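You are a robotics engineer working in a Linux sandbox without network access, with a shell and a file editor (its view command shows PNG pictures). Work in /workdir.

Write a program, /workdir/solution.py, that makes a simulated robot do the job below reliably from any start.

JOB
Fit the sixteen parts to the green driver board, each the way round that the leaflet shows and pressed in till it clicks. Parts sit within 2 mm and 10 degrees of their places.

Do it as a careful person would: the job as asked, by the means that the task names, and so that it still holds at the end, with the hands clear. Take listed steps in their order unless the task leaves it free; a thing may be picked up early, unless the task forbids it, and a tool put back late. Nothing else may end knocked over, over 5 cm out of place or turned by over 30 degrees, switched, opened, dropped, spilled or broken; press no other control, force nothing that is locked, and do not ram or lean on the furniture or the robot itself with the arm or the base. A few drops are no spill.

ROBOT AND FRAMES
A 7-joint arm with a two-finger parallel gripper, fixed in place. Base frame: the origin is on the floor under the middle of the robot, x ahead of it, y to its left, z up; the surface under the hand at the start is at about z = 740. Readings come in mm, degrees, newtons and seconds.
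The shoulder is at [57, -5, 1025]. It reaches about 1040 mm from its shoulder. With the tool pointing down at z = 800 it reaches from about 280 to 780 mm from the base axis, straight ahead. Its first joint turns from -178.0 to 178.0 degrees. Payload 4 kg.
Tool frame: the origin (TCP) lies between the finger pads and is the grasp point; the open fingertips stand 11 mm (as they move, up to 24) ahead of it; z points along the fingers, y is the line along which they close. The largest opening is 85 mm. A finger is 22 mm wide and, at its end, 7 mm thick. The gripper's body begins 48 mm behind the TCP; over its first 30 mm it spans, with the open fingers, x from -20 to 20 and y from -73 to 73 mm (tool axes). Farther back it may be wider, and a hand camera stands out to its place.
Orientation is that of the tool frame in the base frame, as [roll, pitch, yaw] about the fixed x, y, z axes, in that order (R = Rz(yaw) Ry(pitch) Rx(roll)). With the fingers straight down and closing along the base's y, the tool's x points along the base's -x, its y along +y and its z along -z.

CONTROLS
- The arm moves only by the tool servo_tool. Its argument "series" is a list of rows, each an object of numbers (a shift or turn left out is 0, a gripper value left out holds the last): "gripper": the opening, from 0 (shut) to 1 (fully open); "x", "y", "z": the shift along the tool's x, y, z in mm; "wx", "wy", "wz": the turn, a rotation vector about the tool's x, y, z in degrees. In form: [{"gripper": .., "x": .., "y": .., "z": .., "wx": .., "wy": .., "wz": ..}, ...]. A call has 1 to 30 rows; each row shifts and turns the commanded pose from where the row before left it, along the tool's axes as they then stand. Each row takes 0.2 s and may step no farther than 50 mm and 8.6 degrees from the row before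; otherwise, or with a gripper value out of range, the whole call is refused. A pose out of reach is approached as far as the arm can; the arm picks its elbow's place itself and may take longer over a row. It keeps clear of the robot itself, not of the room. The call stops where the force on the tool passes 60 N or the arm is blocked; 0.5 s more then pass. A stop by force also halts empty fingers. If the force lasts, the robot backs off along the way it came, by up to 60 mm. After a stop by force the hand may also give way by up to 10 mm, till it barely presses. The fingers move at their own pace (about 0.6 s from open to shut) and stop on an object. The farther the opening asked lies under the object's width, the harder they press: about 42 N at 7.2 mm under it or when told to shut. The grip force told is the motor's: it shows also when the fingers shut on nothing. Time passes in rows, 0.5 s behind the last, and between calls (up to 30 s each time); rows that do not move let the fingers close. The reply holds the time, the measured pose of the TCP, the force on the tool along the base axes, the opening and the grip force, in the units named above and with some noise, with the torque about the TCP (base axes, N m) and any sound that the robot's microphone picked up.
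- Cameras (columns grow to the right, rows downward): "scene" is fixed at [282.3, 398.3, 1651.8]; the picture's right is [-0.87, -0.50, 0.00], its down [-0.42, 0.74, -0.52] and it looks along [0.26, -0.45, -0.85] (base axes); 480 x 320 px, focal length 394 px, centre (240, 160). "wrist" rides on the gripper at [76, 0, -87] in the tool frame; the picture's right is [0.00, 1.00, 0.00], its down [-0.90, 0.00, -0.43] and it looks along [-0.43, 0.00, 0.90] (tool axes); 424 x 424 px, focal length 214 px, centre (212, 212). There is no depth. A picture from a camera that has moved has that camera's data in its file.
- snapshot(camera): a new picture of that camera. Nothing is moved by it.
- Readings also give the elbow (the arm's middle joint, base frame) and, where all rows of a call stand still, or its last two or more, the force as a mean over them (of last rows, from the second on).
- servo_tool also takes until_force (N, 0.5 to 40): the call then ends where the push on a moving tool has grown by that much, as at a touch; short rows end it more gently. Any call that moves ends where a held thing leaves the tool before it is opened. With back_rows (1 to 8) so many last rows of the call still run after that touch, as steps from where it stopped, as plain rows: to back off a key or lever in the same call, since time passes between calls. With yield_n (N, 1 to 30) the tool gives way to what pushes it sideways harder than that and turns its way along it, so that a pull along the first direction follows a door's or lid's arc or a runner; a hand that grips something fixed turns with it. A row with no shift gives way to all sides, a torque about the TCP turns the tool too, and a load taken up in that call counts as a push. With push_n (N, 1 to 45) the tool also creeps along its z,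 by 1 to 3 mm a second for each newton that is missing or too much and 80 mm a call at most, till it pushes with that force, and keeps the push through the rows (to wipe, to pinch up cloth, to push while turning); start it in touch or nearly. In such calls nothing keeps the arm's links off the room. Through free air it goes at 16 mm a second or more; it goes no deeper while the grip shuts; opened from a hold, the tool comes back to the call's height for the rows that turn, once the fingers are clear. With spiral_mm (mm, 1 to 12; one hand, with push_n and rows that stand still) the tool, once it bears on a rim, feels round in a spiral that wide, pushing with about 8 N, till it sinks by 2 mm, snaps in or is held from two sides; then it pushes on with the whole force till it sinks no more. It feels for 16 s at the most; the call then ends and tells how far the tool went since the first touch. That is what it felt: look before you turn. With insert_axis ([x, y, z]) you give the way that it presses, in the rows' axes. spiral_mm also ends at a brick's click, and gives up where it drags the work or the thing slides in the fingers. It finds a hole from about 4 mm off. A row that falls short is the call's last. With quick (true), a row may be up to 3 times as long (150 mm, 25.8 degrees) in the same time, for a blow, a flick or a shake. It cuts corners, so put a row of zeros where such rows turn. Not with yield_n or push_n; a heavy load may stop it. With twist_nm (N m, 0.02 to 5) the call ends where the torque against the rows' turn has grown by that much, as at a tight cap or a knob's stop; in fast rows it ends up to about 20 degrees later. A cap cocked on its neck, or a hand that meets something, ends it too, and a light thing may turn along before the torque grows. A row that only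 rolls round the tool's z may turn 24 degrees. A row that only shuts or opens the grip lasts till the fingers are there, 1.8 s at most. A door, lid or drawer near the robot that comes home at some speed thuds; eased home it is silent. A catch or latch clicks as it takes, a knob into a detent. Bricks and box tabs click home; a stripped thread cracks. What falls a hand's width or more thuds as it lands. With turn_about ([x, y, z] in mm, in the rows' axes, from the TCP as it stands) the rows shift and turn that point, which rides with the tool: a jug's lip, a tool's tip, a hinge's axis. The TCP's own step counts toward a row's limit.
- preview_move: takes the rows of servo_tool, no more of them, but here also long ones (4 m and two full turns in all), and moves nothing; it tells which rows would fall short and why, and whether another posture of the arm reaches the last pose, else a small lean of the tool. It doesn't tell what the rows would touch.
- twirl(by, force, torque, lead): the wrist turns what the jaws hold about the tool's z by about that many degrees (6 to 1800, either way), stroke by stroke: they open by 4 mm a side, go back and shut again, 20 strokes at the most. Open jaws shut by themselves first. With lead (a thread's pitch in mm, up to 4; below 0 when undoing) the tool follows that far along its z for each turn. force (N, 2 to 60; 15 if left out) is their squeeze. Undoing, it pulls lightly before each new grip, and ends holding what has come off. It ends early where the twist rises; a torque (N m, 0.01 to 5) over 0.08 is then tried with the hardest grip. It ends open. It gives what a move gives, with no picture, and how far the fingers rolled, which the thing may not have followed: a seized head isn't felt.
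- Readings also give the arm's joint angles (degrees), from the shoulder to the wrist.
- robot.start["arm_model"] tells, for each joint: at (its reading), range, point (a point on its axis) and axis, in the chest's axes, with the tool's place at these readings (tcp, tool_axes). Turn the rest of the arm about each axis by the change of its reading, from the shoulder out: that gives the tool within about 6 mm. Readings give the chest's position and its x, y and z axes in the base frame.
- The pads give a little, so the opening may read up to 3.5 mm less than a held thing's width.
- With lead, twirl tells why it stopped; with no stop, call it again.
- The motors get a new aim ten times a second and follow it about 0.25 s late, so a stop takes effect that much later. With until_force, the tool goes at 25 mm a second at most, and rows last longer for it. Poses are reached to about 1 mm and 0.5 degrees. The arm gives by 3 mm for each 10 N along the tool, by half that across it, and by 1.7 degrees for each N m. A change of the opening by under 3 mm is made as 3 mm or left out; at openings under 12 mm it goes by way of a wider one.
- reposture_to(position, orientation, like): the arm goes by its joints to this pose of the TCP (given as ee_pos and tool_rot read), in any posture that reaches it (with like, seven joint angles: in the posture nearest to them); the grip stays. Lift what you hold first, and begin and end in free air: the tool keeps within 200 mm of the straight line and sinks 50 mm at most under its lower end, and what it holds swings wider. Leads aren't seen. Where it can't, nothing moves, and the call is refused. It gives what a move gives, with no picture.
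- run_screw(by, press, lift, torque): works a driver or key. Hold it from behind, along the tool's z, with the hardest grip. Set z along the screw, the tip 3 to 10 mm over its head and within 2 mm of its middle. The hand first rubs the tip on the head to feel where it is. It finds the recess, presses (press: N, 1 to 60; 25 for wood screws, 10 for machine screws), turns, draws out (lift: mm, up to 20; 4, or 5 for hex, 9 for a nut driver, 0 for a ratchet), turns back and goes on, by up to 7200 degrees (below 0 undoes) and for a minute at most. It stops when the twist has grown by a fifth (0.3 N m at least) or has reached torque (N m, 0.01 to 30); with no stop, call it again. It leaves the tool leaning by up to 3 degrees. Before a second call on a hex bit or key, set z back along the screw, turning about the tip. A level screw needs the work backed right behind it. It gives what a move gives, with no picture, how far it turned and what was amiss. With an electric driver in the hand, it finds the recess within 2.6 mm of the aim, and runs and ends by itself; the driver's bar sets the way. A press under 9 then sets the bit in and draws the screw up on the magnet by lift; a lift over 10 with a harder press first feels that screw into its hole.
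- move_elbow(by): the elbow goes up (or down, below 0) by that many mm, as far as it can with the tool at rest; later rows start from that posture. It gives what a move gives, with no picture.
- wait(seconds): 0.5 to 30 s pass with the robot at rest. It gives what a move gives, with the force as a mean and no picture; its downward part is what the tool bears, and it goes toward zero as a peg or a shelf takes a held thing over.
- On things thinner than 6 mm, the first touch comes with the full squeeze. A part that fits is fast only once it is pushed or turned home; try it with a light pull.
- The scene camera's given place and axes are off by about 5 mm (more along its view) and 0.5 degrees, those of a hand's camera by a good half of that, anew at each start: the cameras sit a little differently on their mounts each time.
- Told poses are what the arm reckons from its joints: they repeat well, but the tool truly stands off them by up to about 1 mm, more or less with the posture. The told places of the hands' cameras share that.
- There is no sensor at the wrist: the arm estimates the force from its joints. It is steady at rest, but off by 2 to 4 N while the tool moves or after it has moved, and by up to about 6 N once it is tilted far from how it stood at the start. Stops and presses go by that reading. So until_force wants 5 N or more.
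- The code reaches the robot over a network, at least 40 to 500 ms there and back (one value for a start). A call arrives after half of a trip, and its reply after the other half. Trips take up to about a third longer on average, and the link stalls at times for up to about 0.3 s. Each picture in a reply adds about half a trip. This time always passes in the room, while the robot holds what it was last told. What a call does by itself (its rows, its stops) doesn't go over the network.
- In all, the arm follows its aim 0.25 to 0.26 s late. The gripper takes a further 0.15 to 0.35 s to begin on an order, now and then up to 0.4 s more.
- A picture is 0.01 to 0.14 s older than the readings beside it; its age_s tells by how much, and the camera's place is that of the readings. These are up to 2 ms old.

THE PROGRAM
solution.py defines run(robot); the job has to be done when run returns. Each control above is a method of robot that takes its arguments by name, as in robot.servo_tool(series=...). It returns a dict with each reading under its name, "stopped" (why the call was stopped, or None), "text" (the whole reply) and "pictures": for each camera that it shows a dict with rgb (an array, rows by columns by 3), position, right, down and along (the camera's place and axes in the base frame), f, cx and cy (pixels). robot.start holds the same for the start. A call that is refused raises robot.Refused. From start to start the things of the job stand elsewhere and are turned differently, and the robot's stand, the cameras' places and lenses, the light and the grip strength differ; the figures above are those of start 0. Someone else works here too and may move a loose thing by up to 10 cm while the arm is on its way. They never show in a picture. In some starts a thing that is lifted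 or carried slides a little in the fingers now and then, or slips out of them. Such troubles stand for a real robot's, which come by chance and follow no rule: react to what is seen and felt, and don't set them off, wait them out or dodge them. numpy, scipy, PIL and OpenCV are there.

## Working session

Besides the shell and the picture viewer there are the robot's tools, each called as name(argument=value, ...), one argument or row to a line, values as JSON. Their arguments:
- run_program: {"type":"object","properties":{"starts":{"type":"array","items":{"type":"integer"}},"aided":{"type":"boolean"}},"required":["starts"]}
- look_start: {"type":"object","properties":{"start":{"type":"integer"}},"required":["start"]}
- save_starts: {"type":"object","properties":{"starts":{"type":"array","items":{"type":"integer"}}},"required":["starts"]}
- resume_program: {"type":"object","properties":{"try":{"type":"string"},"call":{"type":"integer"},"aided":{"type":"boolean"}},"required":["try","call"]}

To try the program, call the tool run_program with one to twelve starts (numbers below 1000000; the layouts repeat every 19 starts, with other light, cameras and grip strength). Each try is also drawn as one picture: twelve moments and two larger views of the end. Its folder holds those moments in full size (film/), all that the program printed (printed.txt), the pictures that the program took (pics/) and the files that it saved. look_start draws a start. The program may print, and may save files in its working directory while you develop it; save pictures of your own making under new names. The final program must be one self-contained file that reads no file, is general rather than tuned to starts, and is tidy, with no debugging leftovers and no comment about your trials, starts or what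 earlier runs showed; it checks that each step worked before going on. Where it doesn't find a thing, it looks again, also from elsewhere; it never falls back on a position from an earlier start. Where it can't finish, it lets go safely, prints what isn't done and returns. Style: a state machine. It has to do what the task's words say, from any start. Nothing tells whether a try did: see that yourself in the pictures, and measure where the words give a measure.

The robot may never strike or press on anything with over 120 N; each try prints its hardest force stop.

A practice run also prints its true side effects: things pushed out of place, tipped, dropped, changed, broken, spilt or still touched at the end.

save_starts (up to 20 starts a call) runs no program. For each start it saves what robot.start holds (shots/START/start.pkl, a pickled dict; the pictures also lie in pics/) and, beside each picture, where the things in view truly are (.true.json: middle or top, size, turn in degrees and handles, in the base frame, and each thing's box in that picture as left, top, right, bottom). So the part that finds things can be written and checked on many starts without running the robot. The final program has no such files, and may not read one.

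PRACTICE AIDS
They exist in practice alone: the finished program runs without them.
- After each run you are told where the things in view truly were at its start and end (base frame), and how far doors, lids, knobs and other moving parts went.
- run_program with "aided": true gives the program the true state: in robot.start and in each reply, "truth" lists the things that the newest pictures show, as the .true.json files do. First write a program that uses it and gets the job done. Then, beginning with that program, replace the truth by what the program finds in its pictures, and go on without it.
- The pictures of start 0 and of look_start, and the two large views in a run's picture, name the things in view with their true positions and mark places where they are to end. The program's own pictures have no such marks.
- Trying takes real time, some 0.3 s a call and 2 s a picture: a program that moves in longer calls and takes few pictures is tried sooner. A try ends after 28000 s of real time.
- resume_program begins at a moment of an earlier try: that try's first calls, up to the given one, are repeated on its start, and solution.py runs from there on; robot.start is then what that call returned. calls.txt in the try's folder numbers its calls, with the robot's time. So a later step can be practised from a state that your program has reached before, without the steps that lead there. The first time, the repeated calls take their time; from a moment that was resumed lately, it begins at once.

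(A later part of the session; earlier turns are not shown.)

```bash
cd /workdir && cat src/j_job.py | tail -n +448; cat src/h_arm.py
```

```text
        self.part = Sighting(kind, *refine(kind, views, pose, self.bodies(), prior=prior), self.evidences(views), None)
        if self.part.misfit > 0.4 or not self.stands_in_socket(self.part):
            for _ in range(2):
                views += self.look_at(self.part.middle, views)
            if (found := self.study(self.part, views)) and found[0].is_real() and not self.stands_in_socket(found[0]):
                self.part, self.presses = found[0], math.inf
        if self.presses < 3:
            return self.press
        self.loose.append(self.part)
        return self.failed(self.inspect)

    def stands_in_socket(self, part):
        offset = self.offset(part.pose, self.board)
        return np.linalg.norm(offset.t[:2]) < 2.2 and offset.t[2] < 0.5 and angle_between(offset.R[:, 2], Z) < 10

    def press(self):
        """Feels with the shut fingertips how high the part stands and, if it is in its socket, presses it home."""
        arm, socket, up = self.arm, self.socket, self.board.R[:, 2]
        top = socket.home.t + self.twin @ MODULE_TOPS.get(socket.kind, (0, 0, SHAPES[socket.kind].hi[2]))
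        tool = poking(self.board @ top, self.obstacles(), arm.aim.R)
        self.presses += 1
        self.loose.append(self.part)
        ready = tool and arm.travel(tool.shifted(14 * up), self.obstacles(), gap=0, margin=6)
        self.loose.pop()
        if not ready:
            return self.verify

        def height():
            return (self.tipped.inv() @ (arm.measured() @ (tool.inv() @ (self.board @ top))) - top)[2]

        self.local = self.tipped = self.board
        arm.reach(tool.shifted(1 * up), 3)
        self.bear(6, 8)
        if -2.5 < height() < 5.5:
            for force in (22, 28 + 4 * self.presses):
                if not arm.clicks:
                    self.bear(force, 12)
            arm.clicks += self.presses > 1 and height() < 0.8
        else:
            self.presses = math.inf
        self.bear(3, 6)
        arm.withdraw(40 * up)
        return self.verify

    # ---- states: ending

    def review(self):
        """Looks the board over, and goes back to sockets that are still empty."""
        self.round += 1
        return self.choose if len(self.fitted) < len(SOCKETS) and self.round <= ROUNDS else self.leave

    def recover(self):
        """After a call that was refused: takes the hand up and frees it."""
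        self.tries["refused"] += 1
        self.arm.withdraw(30 * Z)
        if self.tries["refused"] > 8:
            return self.leave
        if self.hold:
            return self.put_aside
        return self.choose if self.ground else self.survey

    def leave(self):
        """Lets go, takes the hand clear and tells what is not done."""
        arm = self.arm
        if self.hold and arm.gap > 2.5:
            arm.shift(-90 * Z, 4, until_force=TOUCH)
            arm.open(arm.gap + 2 * WIDE)
        arm.shift(max(BOARD_TOP + 130 - arm.aim.t[2], 0) * Z)
        arm.open(OPEN)
        left = [s.kind for s in SOCKETS if s not in self.fitted]
        print("Not fitted: " + ", ".join(left) + "." if left else "All sixteen parts are fitted.")


def run(robot):
    job = Job(robot)
    state = job.survey
    while state:
        try:
            state = state()
        except robot.Refused:
            state = None if state == job.leave else job.leave if state == job.recover else job.recover


# --------------------------------------------------------------------------- the arm's reach and the room it needs

UPPER_ARM, FOREARM, HAND = 421.0, 314.4, 309.5
SHOULDER = np.array([60.0, 0.0, 1025.0])
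LIMITS = np.array([175, 126, 175, 145, 175, 117, 175.0])


def signed_angle(a, b, axis):
    return np.degrees(np.arctan2((np.cross(a, b) * axis).sum(-1), (a * b).sum(-1)))


def postures(axes, origins):
    """For tool poses: the joint angles, with the elbow up and the wrist bent either way, and how awkward they are."""
    hand = axes[:, :, 2]
    line = origins - HAND * hand - SHOULDER
    span = np.linalg.norm(line, axis=1, keepdims=True)
    line = line / span
    up = (Z - line * line[:, 2:]) / np.sqrt(1.0001 - line[:, 2:] ** 2)
    along = np.clip((UPPER_ARM ** 2 - FOREARM ** 2 + span ** 2) / (2 * span), -UPPER_ARM + 0.1, UPPER_ARM - 0.1)
    upper = line * along + up * np.sqrt(UPPER_ARM ** 2 - along ** 2)
    upper, fore, span = upper / UPPER_ARM, (line * span - upper) / FOREARM, span[:, 0]
    wrist_axis = np.cross(fore, hand)

    def bend(a, b):
        return np.degrees(np.arccos(np.clip((a * b).sum(1), -1, 1)))

    joints = np.c_[np.degrees(np.arctan2(line[:, 1], line[:, 0])), bend(upper, Z), 0 * span, bend(upper, fore),
                   signed_angle(np.cross(upper, fore), wrist_axis, -fore), bend(fore, hand),
                   signed_angle(wrist_axis, -axes[:, :, 1], -hand)]
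    flipped = joints * (1, 1, 1, 1, 1, -1, 1) - np.sign(joints) * (0, 0, 0, 0, 180, 0, 180)
    joints = np.stack([joints, flipped])
    room = LIMITS - np.abs(joints)
    bent = np.minimum(np.abs(joints[..., 5:6]) / 25, 1)
    room[..., 4::2] = room[..., 4::2] * bent + 25 * (1 - bent)
    cost = ((np.maximum(22 - room, 0) / 12) ** 2).sum(2) + (bent[..., 0] * joints[..., 4] / 110) ** 4
    cost += 2 * (1 - bent[..., 0]) + (np.maximum(span - 685, 0) / 25) ** 2
    return joints, np.where((room.min(2) > 5) & (span > 300) & (span < 722), cost, np.inf)


def awkwardness(axes, origins):
    return postures(axes, origins)[1].min(0)


def strain_along(axes, origins, start):
    """How awkward the joints get as they follow these poses from the start angles."""
    (joints, costs), total = postures(axes, origins), 0
    for step in range(1, len(axes)):
        jumps = np.abs(joints[:, step] - start)[:, 4:].sum(1)
        start, total = joints[jumps.argmin(), step], total + min(costs[jumps.argmin(), step], 25) / (len(axes) - 1) + 12 * (jumps.min() > 220)
    return total


def pointing_down(yaw, lean=(0, 0, 0)):
    """Tool axes: the fingers down and the camera on the side of yaw, then turned by the level rotation vector lean."""
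    return turn(lean) @ turn(yaw * Z) @ np.diag([1.0, -1.0, -1.0])


def yaw_and_lean(axes):
    lean = swing(-Z, axes[:, 2])
    side = lean.T @ axes[:, 0]
    return math.degrees(math.atan2(side[1], side[0])), turn_of(lean)


def leaning(angle, bearing):
    """The lean that points the fingers towards this bearing."""
    return angle * (turn(bearing * Z) @ -Y)


def bearing_of(point):
    return math.degrees(math.atan2(point[1], point[0] - SHOULDER[0]))


def lattice(solids, step):
    """Points on the surfaces of boxes."""
    points = []
    for solid in solids:
        grid = np.stack(np.meshgrid(*(np.linspace(a, b, 1 + math.ceil((b - a) / step)) for a, b in zip(solid.lo, solid.hi))), -1).reshape(-1, 3)
        grid = grid[((grid == solid.lo) | (grid == solid.hi)).any(1)]
        if solid.form == "round":
            grid[:, :2] *= (np.abs(grid[:, :2]).max(1) / np.maximum(np.linalg.norm(grid[:, :2], axis=1), 1))[:, None]
        points.append(grid)
    return np.vstack(points).astype("f4")


@functools.cache
def hand_points(gap, slack, sparse=False):
    """Points on the fingers, as they open from this gap by slack on each side, and on the rest of the hand."""
    inner, outer, tip = gap / 2, gap / 2 + slack, pad_tip(gap)
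    fingers = pair(lambda s: [Solid("grey", 11, (s * inner, s * (outer + 7)), (tip - 27, tip)),
                              Solid("black", 7.5, (s * (outer + 7), s * (outer + 14.5)), (tip - 27, tip - 7))])
    rest = [*pair(lambda s: [Solid("black", 11, (s * inner, s * (outer + 17)), (-18, tip - 27))]),
            Solid("black", 20, min(outer + 34, 73), (-48, -18)), Solid("black", 20, 73, (-95, -48)),
            Solid("black", (-55, -20), 18, (-122, -85)), Solid("black", (20, 98), 22, (-117, -85)), Solid("black", (30, 81), 45, (-168, -145))]
    wrist = [Solid("black", 38, 38, (-145, -90), "round"), Solid("white", 47, 47, (-355, -145), "round")]
    if sparse:
        return lattice(fingers, 999), np.vstack([lattice(rest, 999), *(solid.tips()[::3] for solid in wrist)]).astype("f4")
    return lattice(fingers, 3.2), np.vstack([lattice(rest, 9.5), lattice(wrist, 19)])


class Obstacles:
    """The relief, widened a little for the fingers and more for the rest of the hand."""

    def __init__(self, relief):
        self.exact, self.fine, self.coarse = relief, relief.widened(1), relief.widened(5)

    @staticmethod
    def room(relief, points, axes, origins):
        """For each pose, how far these points stay above the relief."""
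        axes, origins, step = axes.astype("f4"), origins.astype("f4"), 1 + 150000 // len(points)
        return np.concatenate([np.zeros(0)] + [relief.clearance(points @ axes[i:i + step].transpose(0, 2, 1) + origins[i:i + step, None])
                                               for i in range(0, len(axes), step)])


def routes(start, joints, goal, points, obstacles, margin):
    """Lists of tool poses that lead from start to goal with the points a margin above the obstacles, the easiest first."""
    (yaw, lean), (last_yaw, last_lean) = yaw_and_lean(start.R), yaw_and_lean(goal.R)
    ends = np.array([[bearing_of(p.t), math.hypot(*(p.t - SHOULDER)[:2]), p.t[2]] for p in (start, goal)])
    shortest, options = (last_yaw - yaw + 180) % 360 - 180, []
    for spin, (inward, upright) in itertools.product((shortest, shortest - math.copysign(360, shortest)), ((0, 0), (60, 1), (150, 1), (-80, 1))):
        count = 1 + int(max(abs(spin) / 7, np.linalg.norm(last_lean - lean) / 7, np.linalg.norm(goal.t - start.t) / 25, 8 * (inward != 0)))
        share = np.linspace(0, 1, count + 1)
        bulge = np.sin(math.pi * share)
        axes = np.array([pointing_down(yaw + s * spin, (lean + s * (last_lean - lean)) * (1 - upright * b)) for s, b in zip(share, bulge)])
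        bearing, radius, z = (ends[0] + share[:, None] * (ends[1] - ends[0]) - np.outer(bulge, inward * Y)).T
        origins = np.c_[SHOULDER[0] + radius * np.cos(np.radians(bearing)), radius * np.sin(np.radians(bearing)), z]
        options.append((count / 10 + abs(inward) / 30 + upright + strain_along(axes, origins, joints), axes, origins))
    for _, axes, origins in sorted(options, key=lambda option: option[0]):
        lift = np.maximum(margin - obstacles.room(obstacles.coarse, points, axes, origins), 0)
        needed = ndimage.maximum_filter1d(np.where(lift > 0, origins[:, 2] + lift, 0), 3)
        origins[:, 2] = np.maximum(origins[:, 2], np.minimum(np.maximum.accumulate(needed), np.maximum.accumulate(needed[::-1])[::-1]))
        if lift.max() < 250:
            yield [Pose(R, t) for R, t in zip(axes, origins)] + [goal]


# --------------------------------------------------------------------------- moving the arm

GAPS = ((0, 5.9, 10.1, 16.8, 26.1, 37.8, 50.7, 67.9, 84.6), (0, 0.06, 0.12, 0.2, 0.3, 0.45, 0.6, 0.8, 1))
OPEN = GAPS[0][-1]
TOUCH = 6.0


class Arm:
    """The robot's controls, with the commanded pose (aim) and the latest readings."""

    def __init__(self, robot):
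        self.robot, self.reply = robot, robot.start
        self.aim, self.mount, self.clicks = self.measured(), Pose(), 0

    @property
    def gap(self):
        return self.reply["finger_gap"]

    def measured(self):
        return Pose(Rotation.from_euler("xyz", self.reply["tool_rot"], degrees=True).as_matrix(), self.reply["ee_pos"])

    def listen(self, reply):
        self.clicks += "snap" in str(reply.get("heard"))
        return reply

    def note(self, reply):
        self.reply = self.listen(reply)
        return not reply["stopped"]

    def servo(self, rows, **options):
        return self.note(self.robot.servo_tool(series=rows, **options))

    def rows(self, poses, step, angle=8):
        """Rows of at most step mm that lead through the poses, in tenths as the robot takes them, and the aim after each."""
        rows, aims = [], [self.aim]
        for pose in poses:
            count = math.ceil(max(np.linalg.norm(pose.t - aims[-1].t) / step, aims[-1].angle_to(pose) / angle) - 0.02)
            for left in range(count, 0, -1):
                rest = aims[-1].inv() @ pose
                row = np.round(np.r_[rest.t, turn_of(rest.R)] / left, 1)
                rows.append(dict(zip(("x", "y", "z", "wx", "wy", "wz"), row.tolist())))
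                aims.append(aims[-1] @ Pose(turn(row[3:]), row[:3]))
        return rows, aims

    def can_follow(self, poses):
        stride = 1 + len(poses) // 28
        rows = self.rows(poses[::-stride][::-1], 500, 90)[0]
        with contextlib.suppress(self.robot.Refused):
            return not rows or "short" not in self.robot.preview_move(series=rows)["text"]
        return False

    def follow(self, poses, step=40, rest=1, gap=None, **options):
        """Moves through the poses and rests for some rows. Tells whether the last one was reached."""
        rows, aims = self.rows(poses, step)
        rows, aims = rows + [{"x": 0.0} for _ in range(rest)], aims[1:] + aims[-1:] * rest
        if gap is not None and rows:
            rows[0]["gripper"] = float(np.interp(gap, *GAPS))
        for first in range(0, len(rows), 30):
            if not self.servo(rows[first:first + 30], **options):
                self.aim = self.measured()
                return False
            self.aim = aims[first:first + 30][-1]
        if rest > 1 and np.linalg.norm(self.measured().t - self.aim.t) > 2 or self.measured().angle_to(self.aim) > 4:
            self.servo([{"x": 0.0}] * 3)
        error = self.aim.inv() @ self.measured()
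        if np.linalg.norm(error.t) > (5 if rest > 1 else 12) or error.angle_to(Pose()) > 4:
            self.aim = self.measured()
            return False
        if rest > 1 and not options:
            self.aim = self.aim @ Pose(turn(turn_of(error.R) / 3), error.t / 3)
        return True

    def shift(self, shift, step=15, **options):
        return self.follow([self.aim.shifted(shift)], step, **options)

    def travel(self, goal, obstacles, load=None, gap=None, margin=14):
        """Goes to a pose over the obstacles, with the points of a held part (in the tool frame) as load."""
        points = np.vstack([*hand_points(round(max(self.gap, gap or 0) / 4) * 4, 2), *([] if load is None else [load])]).astype("f4")
        for last in (False, True):
            poses = next(filter(self.can_follow, itertools.islice(routes(self.aim, self.reply["joint angles"], goal, points, obstacles, margin), 4)), None)
            if poses and (poses[0].t[2] < self.aim.t[2] + 6 or self.follow(poses[:1], 25, rest=0)) and self.follow(poses, rest=2, gap=gap):
                return True
            if last or load is not None and self.gap < 2.5:
                return False
            self.reposture(goal, points, obstacles)

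    def reposture(self, goal, points, obstacles):
        """Rises well clear of everything and takes, by the joints, the usual posture above the goal."""
        stops = []
        for pose in (self.aim, goal):
            inward = SHOULDER[:2] + unit((pose.t - SHOULDER)[:2]) * np.clip(np.linalg.norm((pose.t - SHOULDER)[:2]), 420, 560)
            stops.append(Pose(pose.R, (*inward, max(pose.t[2], BOARD_TOP + 110 - (points @ pose.R[2]).min()))))
        self.shift(np.clip(25 - obstacles.coarse.clearance(self.aim @ points), 0, 70) * Z)
        self.follow(stops[:1])
        yaw, lean = yaw_and_lean(goal.R)
        for axes in (goal.R, pointing_down(yaw, lean / 2), pointing_down(bearing_of(goal.t))):
            joints, awkward = postures(axes[None], stops[1].t[None])
            if np.isfinite(awkward.min()):
                with contextlib.suppress(self.robot.Refused):
                    angles = Rotation.from_matrix(axes).as_euler("xyz", degrees=True)
                    self.note(self.robot.reposture_to(position=stops[1].t.tolist(), orientation=angles.tolist(), like=joints[awkward.argmin(), 0].tolist()))
                    self.aim = self.measured()
                    return

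    def reach(self, goal, step=4, **options):
        """Moves gently to a pose, until it touches something."""
        return self.follow([goal], step, until_force=TOUCH, **options)

    def trim(self, goal, point):
        """Brings a point of the tool frame level with its place at the goal. The arm moves in steps of a mm, so tilts do the rest."""
        for _ in range(4):
            tool = self.measured()
            error, lever = (goal @ point - tool @ point) * (1, 1, 0), tool.R[2] @ point
            if np.linalg.norm(error) < 0.16:
                break
            if np.linalg.norm((goal.t - tool.t)[:2]) > 0.75:
                self.reach(Pose(goal.R, self.aim.t + (goal.t - tool.t) * (0.8, 0.8, 0)), rest=2)
            elif abs(lever) > 12:
                self.reach(Pose(turn(np.degrees(np.cross(Z, error) / lever)) @ self.aim.R, self.aim.t), rest=2)

    def withdraw(self, shift):
        """Moves away from something that the tool has pressed on, and takes the pose that it gets to as its aim."""
        self.shift(shift * 0.4, 4, rest=0)
        self.shift(shift * 0.6, rest=2)
        self.aim = self.measured()

    def open(self, gap):
        self.servo([{"gripper": float(np.interp(gap, *GAPS))}])

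    def push(self, direction, force, rest, path=()):
        """Presses along a direction with this force, while it moves through the poses of a path and then rests for some rows."""
        rows = self.rows(path, 1.25, 1.25)[0] + [{"x": 0.0}] * rest
        self.servo(rows[:30], push_n=force, insert_axis=(self.aim.R.T @ direction).tolist())
        self.aim = self.measured()

    def look(self):
        """A wrist picture, taken when the arm has come to rest."""
        before = self.measured()
        for _ in range(3):
            view = View(self.listen(self.robot.snapshot(camera="wrist"))["pictures"]["wrist"], self.gap, self.mount)
            if np.linalg.norm(view.tool.t - before.t) < 0.7 and view.tool.angle_to(before) < 0.5:
                break
            before = view.tool
        return view
```

```bash
cd /workdir && cat src/i_grasp.py
```

```text
# --------------------------------------------------------------------------- choosing grasps

BARRIER = 3.0
REGRASP = 6.0
WIDE, NARROW = 5.0, 2.5

# The closing axis, the box between the two faces that the pads can bear on, and a cost.
FUSE_GRIPS = [(0, Solid("", 9.4, 2, (6.1, 19)), 0), (1, Solid("", 9.4, 2.2, (8, 19)), 1)]
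GRIPS = {
    "controller": [(1, Solid("", 18.6, 9, (6, 10.1)), 0), (0, Solid("", (-23.8, 21.7), 4, (8.4, 12.5)), 3)],
    "chip": [(1, Solid("", 16.7, 8.2, (0, 6.8)), 0), (0, Solid("", 17.8, 6.9, (6, 10.2)), 1.5)],
    "capacitor": [(1, Solid("", 0.5, 7.8, (6, 29.6)), 0)],
    "power module": [(1, Solid("", 18.6, 10.15, (6, 10.3)), 0), (0, Solid("", 21.15, 10, (8.5, 10.3)), 3)],
    "driver": [(0, Solid("", 7.55, 9.9, (6, 10.2)), 0), (1, Solid("", 7.5, 10.05, (6, 10.2)), 0.6)],
    "plug": [(0, Solid("", 7.8, (-7.35, 5.3), (6.1, 19.7)), 0), (1, Solid("", 7.8, (-7.35, 5.3), (6.1, 19.7)), 0.2),
             (2, Solid("", 6.8, 3.8, (0, 20)), 0.5)],
    "relay": [(1, Solid("", 14.2, 6.25, (6.2, 31.7)), 0), (0, Solid("", 14.2, 6.25, (6.2, 31.7)), 0.5), (2, Solid("", 11, 4, (0, 31.7)), 2)],
    "yellow fuse": FUSE_GRIPS,
    "red fuse": FUSE_GRIPS,
}
MODULE_TOPS = {"controller": (0, 0, 11.2), "chip": (0, 0, 10.3), "power module": (0, 0, 17), "driver": (0, 2.5, 20.6)}


def weight_middle(kind):
    solids = SHAPES[kind].solids
    volumes = [np.prod(s.hi - s.lo) * (1 if s.form == "box" and not s.pins else 0.6) for s in solids]
    return np.average([(s.lo + s.hi) / 2 for s in solids], 0, volumes)


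@functools.cache
def stands(kind):
    """The poses in which a part stays when it is set down on the plane z = 0, each with a cost for being shaky."""
    shape, middle, found = SHAPES[kind], weight_middle(kind), []
    if kind == "capacitor":
        downs = [(turn(roll * Z) @ X, 20) for roll in range(0, 360, 15)] + [(Z, 20)]
    else:
        downs = []
        for down in shape.hull.equations[:, :3]:
            heights = (shape.tips - middle) @ down
            feet = ((shape.tips - middle) @ swing(down, -Z).T)[heights > heights.max() - 0.25, :2]
            margin = -spatial.ConvexHull(feet, qhull_options="QJ").equations[:, 2].max()
            downs.append((down, math.degrees(math.atan2(margin, heights.max()))))
    for down, steadiness in sorted(downs, key=lambda d: -d[1]):
        if steadiness > 3 and all(angle_between(down, -pose.R[2]) > 12 for pose, _ in found):
            axes = swing(down, -Z)
            found.append((Pose(axes, [*-(axes @ middle)[:2], -(shape.tips @ axes[2]).min()]), 2 * max(12 / steadiness - 1, 0)))
    return found


class Grasps:
    """Many ways to hold one kind of part: tool axes and origins in the part's frame, widths and costs."""

    def __init__(self, kind):
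        groups = []
        for (axis, faces, cost), roll in itertools.product(GRIPS[kind], range(0, 180, 15) if kind == "capacitor" else [0]):
            size, centre, rolled = faces.hi - faces.lo, (faces.hi + faces.lo) / 2, turn(roll * Z)
            spots = np.stack(np.meshgrid(*(np.linspace(-s / 2, s / 2, 1 if i == axis else 2 + int(s / 1.5)) * (i != axis) for i, s in enumerate(size))), -1).reshape(-1, 3)
            pitch = 0.8 if np.delete(size, axis).min() < 7 and kind != "capacitor" else 2.2
            across, back = (grid.ravel() for grid in np.meshgrid(np.arange(-15, 16, 3.0), np.arange(-8, 14, pitch)))
            for angle, side in itertools.product(np.arange(0, 360, 7.5), (0, 180)):
                axes = np.roll(np.eye(3), 1 - axis, 1) @ turn(angle * Y) @ turn(side * Z)
                inset = np.minimum(11 - np.abs(spots @ axes[:, 0] + across[:, None]), back[:, None] - spots @ axes[:, 2])
                bearing = np.clip(inset - 0.5, 1e-6, 1)
                bearing /= bearing.sum(1, keepdims=True)
                contact, depth = bearing @ spots, inset.max(1)
                spread = np.sqrt(np.maximum(bearing @ (spots ** 2).sum(1) - (contact ** 2).sum(1), 0))
                costs = cost + 5 / (spread + 1) + 4 / np.clip(depth, 1, 8) + 0.12 * np.linalg.norm(np.delete(contact + centre, axis, 1)[:, :-1], axis=1)
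                costs += 0.04 * np.linalg.norm(contact + centre - weight_middle(kind), axis=1)
                origins = centre - np.outer(across, axes[:, 0]) - np.outer(pad_tip(size[axis]) - back, axes[:, 2])
                good = (depth > 2.2) & (costs < costs.min() + 3)
                groups.append((np.tile(rolled @ axes, (good.sum(), 1, 1)), origins[good] @ rolled.T, np.full(good.sum(), size[axis].round(1)),
                               costs[good], np.full(good.sum(), len(groups))))
        self.axes, self.origins, self.widths, self.costs, self.families = (np.concatenate(column) for column in zip(*groups))
        self.on_level = np.array([self.handling(pose, None, WIDE) for pose, _ in stands(kind)], "f4")

    def handling(self, pose, obstacles, slack, chosen=slice(None), **options):
        return handling(pose.R @ self.axes[chosen], pose @ self.origins[chosen], self.widths[chosen], obstacles, slack, **options)


grasps_of = functools.cache(Grasps)


def handling(axes, origins, widths, obstacles, slack, thorough=True, lift=40):
    """The costs of tool poses at which the fingers open or shut; inf where the hand has no room or cannot reach.

    Without obstacles the ground is the plane z = 0, anywhere within reach.
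    """
    tilt, slope = np.degrees(np.arccos(np.clip(-axes[:, 2, 2], -1, 1))), np.degrees(np.arcsin(np.minimum(np.abs(axes[:, 2, 1]), 1)))
    costs = np.where((tilt < 63) & (slope < 46), (tilt / 36) ** 2 + (slope / 24) ** 2, np.inf)
    if obstacles:
        live = np.isfinite(costs)
        costs[live] += 0.5 * np.maximum(*(awkwardness(axes[live], origins[live] + height * Z) for height in (0, lift)))
    passes = (True, False) if obstacles and thorough else (True,)
    for width, sparse in itertools.product(np.unique(widths), passes):
        live = np.nonzero(np.isfinite(costs) & (widths == width))[0]
        fingers, rest = hand_points(width, slack, sparse)
        if obstacles:
            gap, room, elbow_room = (obstacles.room(relief, points, axes[live], origins[live]) for relief, points in (
                (obstacles.fine, fingers), (obstacles.coarse, rest), (obstacles.coarse, hand_points(width, slack, True)[0])))
        else:
            gap, room = ((axes[live, 2] @ points.T).min(1) + origins[live, 2] for points in (fingers, rest))
            elbow_room = gap
        costs[live[(gap < -0.8) | (room < 5)]] = np.inf
        if sparse == passes[-1]:
            costs[live] += 0.35 * np.maximum(2.2 - gap, 0) ** 2 + (np.maximum(16 - room, 0) / 8) ** 2 + 0.25 * np.clip(-elbow_room, 0, 3)
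    return costs


def entry_pose(socket, twin):
    """The pose on the board down to which the fingers bring a part."""
    return Pose(twin, socket.mouth.t - Z * (BARRIER if socket.kind in MODULE_TOPS else 6))


class Plan:
    """What each grasp still costs until the part is in the socket, setting it down to change the grasp where that helps."""

    def __init__(self, socket, board, obstacles):
        self.socket, self.kind, self.board, self.grasps = socket, socket.kind, board, grasps_of(socket.kind)
        grasps, shaky = self.grasps, np.array([cost for _, cost in stands(self.kind)])
        self.after = finish = np.min([grasps.handling(board @ entry_pose(socket, twin), obstacles, 0, lift=30) for twin in twins(self.kind)], 0)
        for _ in range(3):
            self.from_stand = REGRASP + shaky + (grasps.on_level + (grasps.costs + self.after)).min(1)
            self.after = np.minimum(finish, (grasps.on_level + self.from_stand[:, None]).min(0))

    def first_grasp(self, pose, obstacles, doubt):
        """The best grasp on a part at this pose, as (cost, tool pose in the part's frame, width, slack), or None."""
        grasps, options = self.grasps, []
        prospect = grasps.costs + self.after + doubt * RANDOM.random(grasps.families.max() + 1)[grasps.families]
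        for slack, extra in ((WIDE, 0), (NARROW, 1.5)):
            costs = prospect + extra + grasps.handling(pose, obstacles, slack, thorough=False)
            for chosen in np.array_split(np.argsort(costs)[:np.isfinite(costs).sum()], 12):
                if len(chosen) and (not options or costs[chosen[0]] < min(option[0] for option in options)):
                    exact = prospect[chosen] + extra + grasps.handling(pose, obstacles, slack, chosen)
                    best = chosen[exact.argmin()]
                    options.append((exact.min(), Pose(grasps.axes[best], grasps.origins[best]), grasps.widths[best], slack))
        return min((option for option in options if np.isfinite(option[0])), key=lambda option: option[0], default=None)

    def entry(self, hold, width, obstacles):
        """The cost and the twin with which a part that sits at hold in the tool goes into the socket."""
        tools = [self.board @ entry_pose(self.socket, twin) @ hold.inv() for twin in twins(self.kind)]
        costs = handling(np.array([t.R for t in tools]), np.array([t.t + 1.5 * Z for t in tools]), np.full(len(tools), width), obstacles, 0, lift=25)
        return costs.min(), twins(self.kind)[costs.argmin()]

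    def staging(self, hold, width, spots, obstacles, doubt):
        """The cost and the pose at which to set down a held part for a better grasp."""
        grasps, tool, options = self.grasps, hold.inv(), [(math.inf, None)]
        poses = [pose for pose, _ in stands(self.kind)]
        costs = self.from_stand + doubt * RANDOM.random(len(poses)) + handling(
            np.array([p.R @ tool.R for p in poses]), np.array([p @ tool.t + 1.5 * Z for p in poses]), np.full(len(poses), width), None, WIDE)
        for stand in np.argsort(costs)[:min(3, np.isfinite(costs).sum())]:
            places = [Pose(turn(yaw * Z), spot) @ poses[stand] for spot in spots for yaw in range(0, 360, 15)]
            axes, origins = np.array([p.R for p in places]), np.array([p.t for p in places])
            total = handling(axes @ tool.R, origins + axes @ tool.t + 1.5 * Z, np.full(len(places), width), obstacles, WIDE)
            prospect = grasps.on_level[stand] + grasps.costs + self.after
            order = np.argsort(prospect)[:np.isfinite(prospect).sum()]
            nexts = order[np.sort(np.unique(grasps.families[order], return_index=True)[1])[:10]]
            total += np.min([grasps.costs[g] + self.after[g] + handling(axes @ grasps.axes[g], origins + axes @ grasps.origins[g], np.full(
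                len(places), grasps.widths[g]), obstacles, WIDE, thorough=False) for g in nexts], 0)
            total += REGRASP + stands(self.kind)[stand][1] + np.repeat(np.linspace(0, 0.6, len(spots)), 24) + doubt * RANDOM.random(len(places))
            options.append((total.min(), places[total.argmin()]))
        return min(options, key=lambda option: option[0])


def rough_grasp(part, obstacles, doubt):
    """A level squeeze across the part as it lies, good enough to move it: (cost, tool pose in its frame, width, slack) or None."""
    points, middle = part.pose @ lattice(part.shape.solids, 2.5), part.pose @ weight_middle(part.kind)
    options = []
    for yaw in range(0, 360, 15):
        closing = pointing_down(yaw)[:, 1]
        extents = [np.ptp(points @ turn(skewed * Z) @ closing) for skewed in (0, -12, 12)]
        width, centre = 2.0 * math.ceil(extents[0] / 2), (points @ closing).min() + extents[0] / 2
        axes = np.repeat([pointing_down(yaw) @ turn(lean * Y) for lean in range(-50, 51, 10)], 9, 0)
        tips = middle + (centre - middle @ closing) * closing + axes[:, :, 0] * np.tile(np.arange(-12, 13, 3), 11)[:, None]
        origins = tips + axes[:, :, 2] * (5 - pad_tip(width))
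        origins[:, 2] += np.maximum(0.4 - obstacles.room(obstacles.fine, hand_points(width, NARROW)[0], axes, origins), 0)
        local = (points - origins[:, None]) @ axes
        inset = np.minimum(11 - np.abs(local[..., 0]), pad_tip(width) - local[..., 2])
        depth = np.minimum(*(np.where(side * local[..., 1] > width / 4, inset, -9).max(1) for side in (1, -1)))
        share = np.clip(inset, 0, 1).mean(1)
        costs = np.where(depth > 1.8, 8 / np.clip(depth, 1, 8) + 3 * (1 - share) + 12 * (extents[0] / min(extents) - 1) + width / 15, np.inf)
        live = np.isfinite(costs)
        costs[live] += handling(axes[live], origins[live], np.full(live.sum(), width), obstacles, NARROW)
        best = costs.argmin()
        options.append((costs[best] + doubt * RANDOM.random(), part.pose.inv() @ Pose(axes[best], origins[best]), width, NARROW))
    return min((option for option in options if np.isfinite(option[0])), key=lambda option: option[0], default=None)


def free_spots(ground, obstacles, near, doubtful, count=8):
    """Level places with room around them, in easy reach and away from doubtful places, the best first."""
    heights = obstacles.exact.under(FIELD).astype("f4")
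    disc = cv2.getStructuringElement(cv2.MORPH_ELLIPSE, (17, 17))
    around = cv2.dilate(heights, cv2.getStructuringElement(cv2.MORPH_ELLIPSE, (45, 45))) - heights
    level = (cv2.dilate(heights, disc) - cv2.erode(heights, disc) < 1) & (heights < FOAM + 1) & ~grow(~ground.open, 18)
    costs = np.abs(np.linalg.norm(FIELD - SHOULDER[:2], axis=2) - 490) / 50 + np.linalg.norm(FIELD - near[:2], axis=2) / 250 + np.minimum(around, 35) / 20
    costs += (heights < TRAY - 1) + 2 * sum(np.linalg.norm(FIELD - place[:2], axis=2) < 50 for place in doubtful)
    costs, spots = np.where(level, costs, np.inf), []
    while len(spots) < count and np.isfinite(costs.min()):
        cell = np.unravel_index(costs.argmin(), costs.shape)
        spots.append(np.array([*FIELD[cell], heights[cell]]))
        costs[np.linalg.norm(FIELD - FIELD[cell], axis=2) < 60] = np.inf
    return spots


def setting_down(tool, points, spots, width, obstacles):
    """A tool pose, turned only about the vertical, that sets a held part with these points down on one of the spots."""
    lowest = (np.vstack([points, hand_points(width, WIDE, True)[0]]) @ tool.R[2]).min()
    axes = np.array([turn(yaw * Z) @ tool.R for _ in spots for yaw in range(0, 360, 15)])
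    origins = np.repeat(spots, 24, 0) - (axes @ points.mean(0)) * (1, 1, 0) - lowest * Z
    costs = handling(axes, origins + Z, np.full(len(axes), width), obstacles, WIDE) + np.repeat(np.linspace(0, 1, len(spots)), 24)
    best = (costs - np.einsum("nij,ij->n", axes, tool.R) / 4).argmin()
    return Pose(axes[best], origins[best])


def poking(point, obstacles, near):
    """The pose, near these axes if it can be, at which the shut fingertips bear on a point from above; None if there is none."""
    leans = [0 * Z] + [leaning(angle, bearing_of(point) + side) for angle in (10, 20, 30, 42) for side in (0, 45, -45)]
    axes = np.array([pointing_down(yaw_and_lean(near)[0] + yaw, lean) for lean in leans for yaw in range(0, 360, 15)])
    lowest = np.c_[np.clip(axes[:, 2, :2] * -10, -1, 1) * (11, 7), np.full(len(axes), pad_tip(0))]
    origins = point - np.einsum("nij,nj->ni", axes, lowest)
    costs = handling(axes, origins, np.zeros(len(axes)), obstacles, 0, lift=25) + 12 * (1 + axes[:, 2, 2]) - np.einsum("nij,ij->n", axes, near) / 4
    return Pose(axes[costs.argmin()], origins[costs.argmin()]) if np.isfinite(costs.min()) else None


def dragging(part, ground, obstacles, doubt):
    """A level shift that takes the part to more open ground without running it into anything."""
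    points, options = part.pose @ lattice(part.shape.solids, 4), [(math.inf, None)]
    ring = np.array([turn(bearing * Z) @ X * radius for bearing in range(0, 360, 20) for radius in (14, 22, 30)])
    for bearing, length in itertools.product(range(0, 360, 20), (20, 35, 55)):
        shift = turn(bearing * Z) @ X * length
        place = part.middle + shift
        path = points + np.linspace(0.1, 1, 10)[:, None, None] * shift
        if obstacles.exact.clearance(path).min() > -2 and ground.is_open(place + ring * 1.5).all():
            crowding = np.clip(obstacles.exact.under(place + ring) - obstacles.exact.under(path[-1]).min(), 0, 6).mean()
            options.append((crowding + max(np.linalg.norm(place[:2]) - 650, 0) / 40 + length / 80 + doubt * RANDOM.random() / 3, shift))
    return min(options, key=lambda option: option[0])[1]


def viewpoint(place, obstacles, start, earlier, distance):
    """A tool pose from which the camera sees a place from a new side, at least this far off and not far from start."""
    leans = [0 * Z] + [leaning(angle, bearing_of(place)) for angle in (15, 30, 42)]
    turns = np.array([pointing_down(yaw, lean) for lean in leans for yaw in np.arange(0, 360, 30) + RANDOM.uniform(0, 30)] + [start.R])
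    lines = np.array([CAMERA_IN_TOOL.R @ unit(np.array([u, v, 1])) for u in (0, -0.45, 0.45) for v in (-0.15, -0.4, -0.62)])
    axes, rays = np.repeat(turns, len(lines), 0), (turns @ lines.T).transpose(0, 2, 1).reshape(-1, 3)
    axes, rays = axes[rays[:, 2] < -0.62], rays[rays[:, 2] < -0.62]
    points = np.vstack(hand_points(OPEN, 0, True))
    lowest = ((points - CAMERA_IN_TOOL.t) @ axes[:, 2].T).min(0)
    lengths = np.maximum((max(BOARD_TOP + 22, place[2] + 25) - lowest - place[2]) / -rays[:, 2], distance)
    axes, rays, lengths = np.tile(axes, (2, 1, 1)), np.tile(rays, (2, 1)), np.r_[lengths, lengths + 25]
    origins = place - rays * lengths[:, None] - axes @ CAMERA_IN_TOOL.t
    costs = lengths / 50 + 0.4 * awkwardness(axes, origins + 15 * Z) + np.linalg.norm(origins - start.t, axis=1) / 400
    costs += np.arccos(np.clip((np.einsum("nij,ij->n", axes, start.R) - 1) / 2, -1, 1)) / 3
    costs += 4 * (obstacles.exact.clearance(place - rays[:, None] * np.arange(20, 110, 3)[:, None]) < 6)
    for view in earlier:
        costs += 3 * np.exp(-(np.degrees(np.arccos(np.clip(rays @ unit(place - view.camera.t), -1, 1))) / 40) ** 2)
    for best in np.argsort(costs)[:np.isfinite(costs).sum()]:
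        pose = Pose(axes[best], origins[best])
        if obstacles.coarse.clearance(pose @ np.vstack(hand_points(OPEN, 0))) > 12:
            return pose
    return None
```

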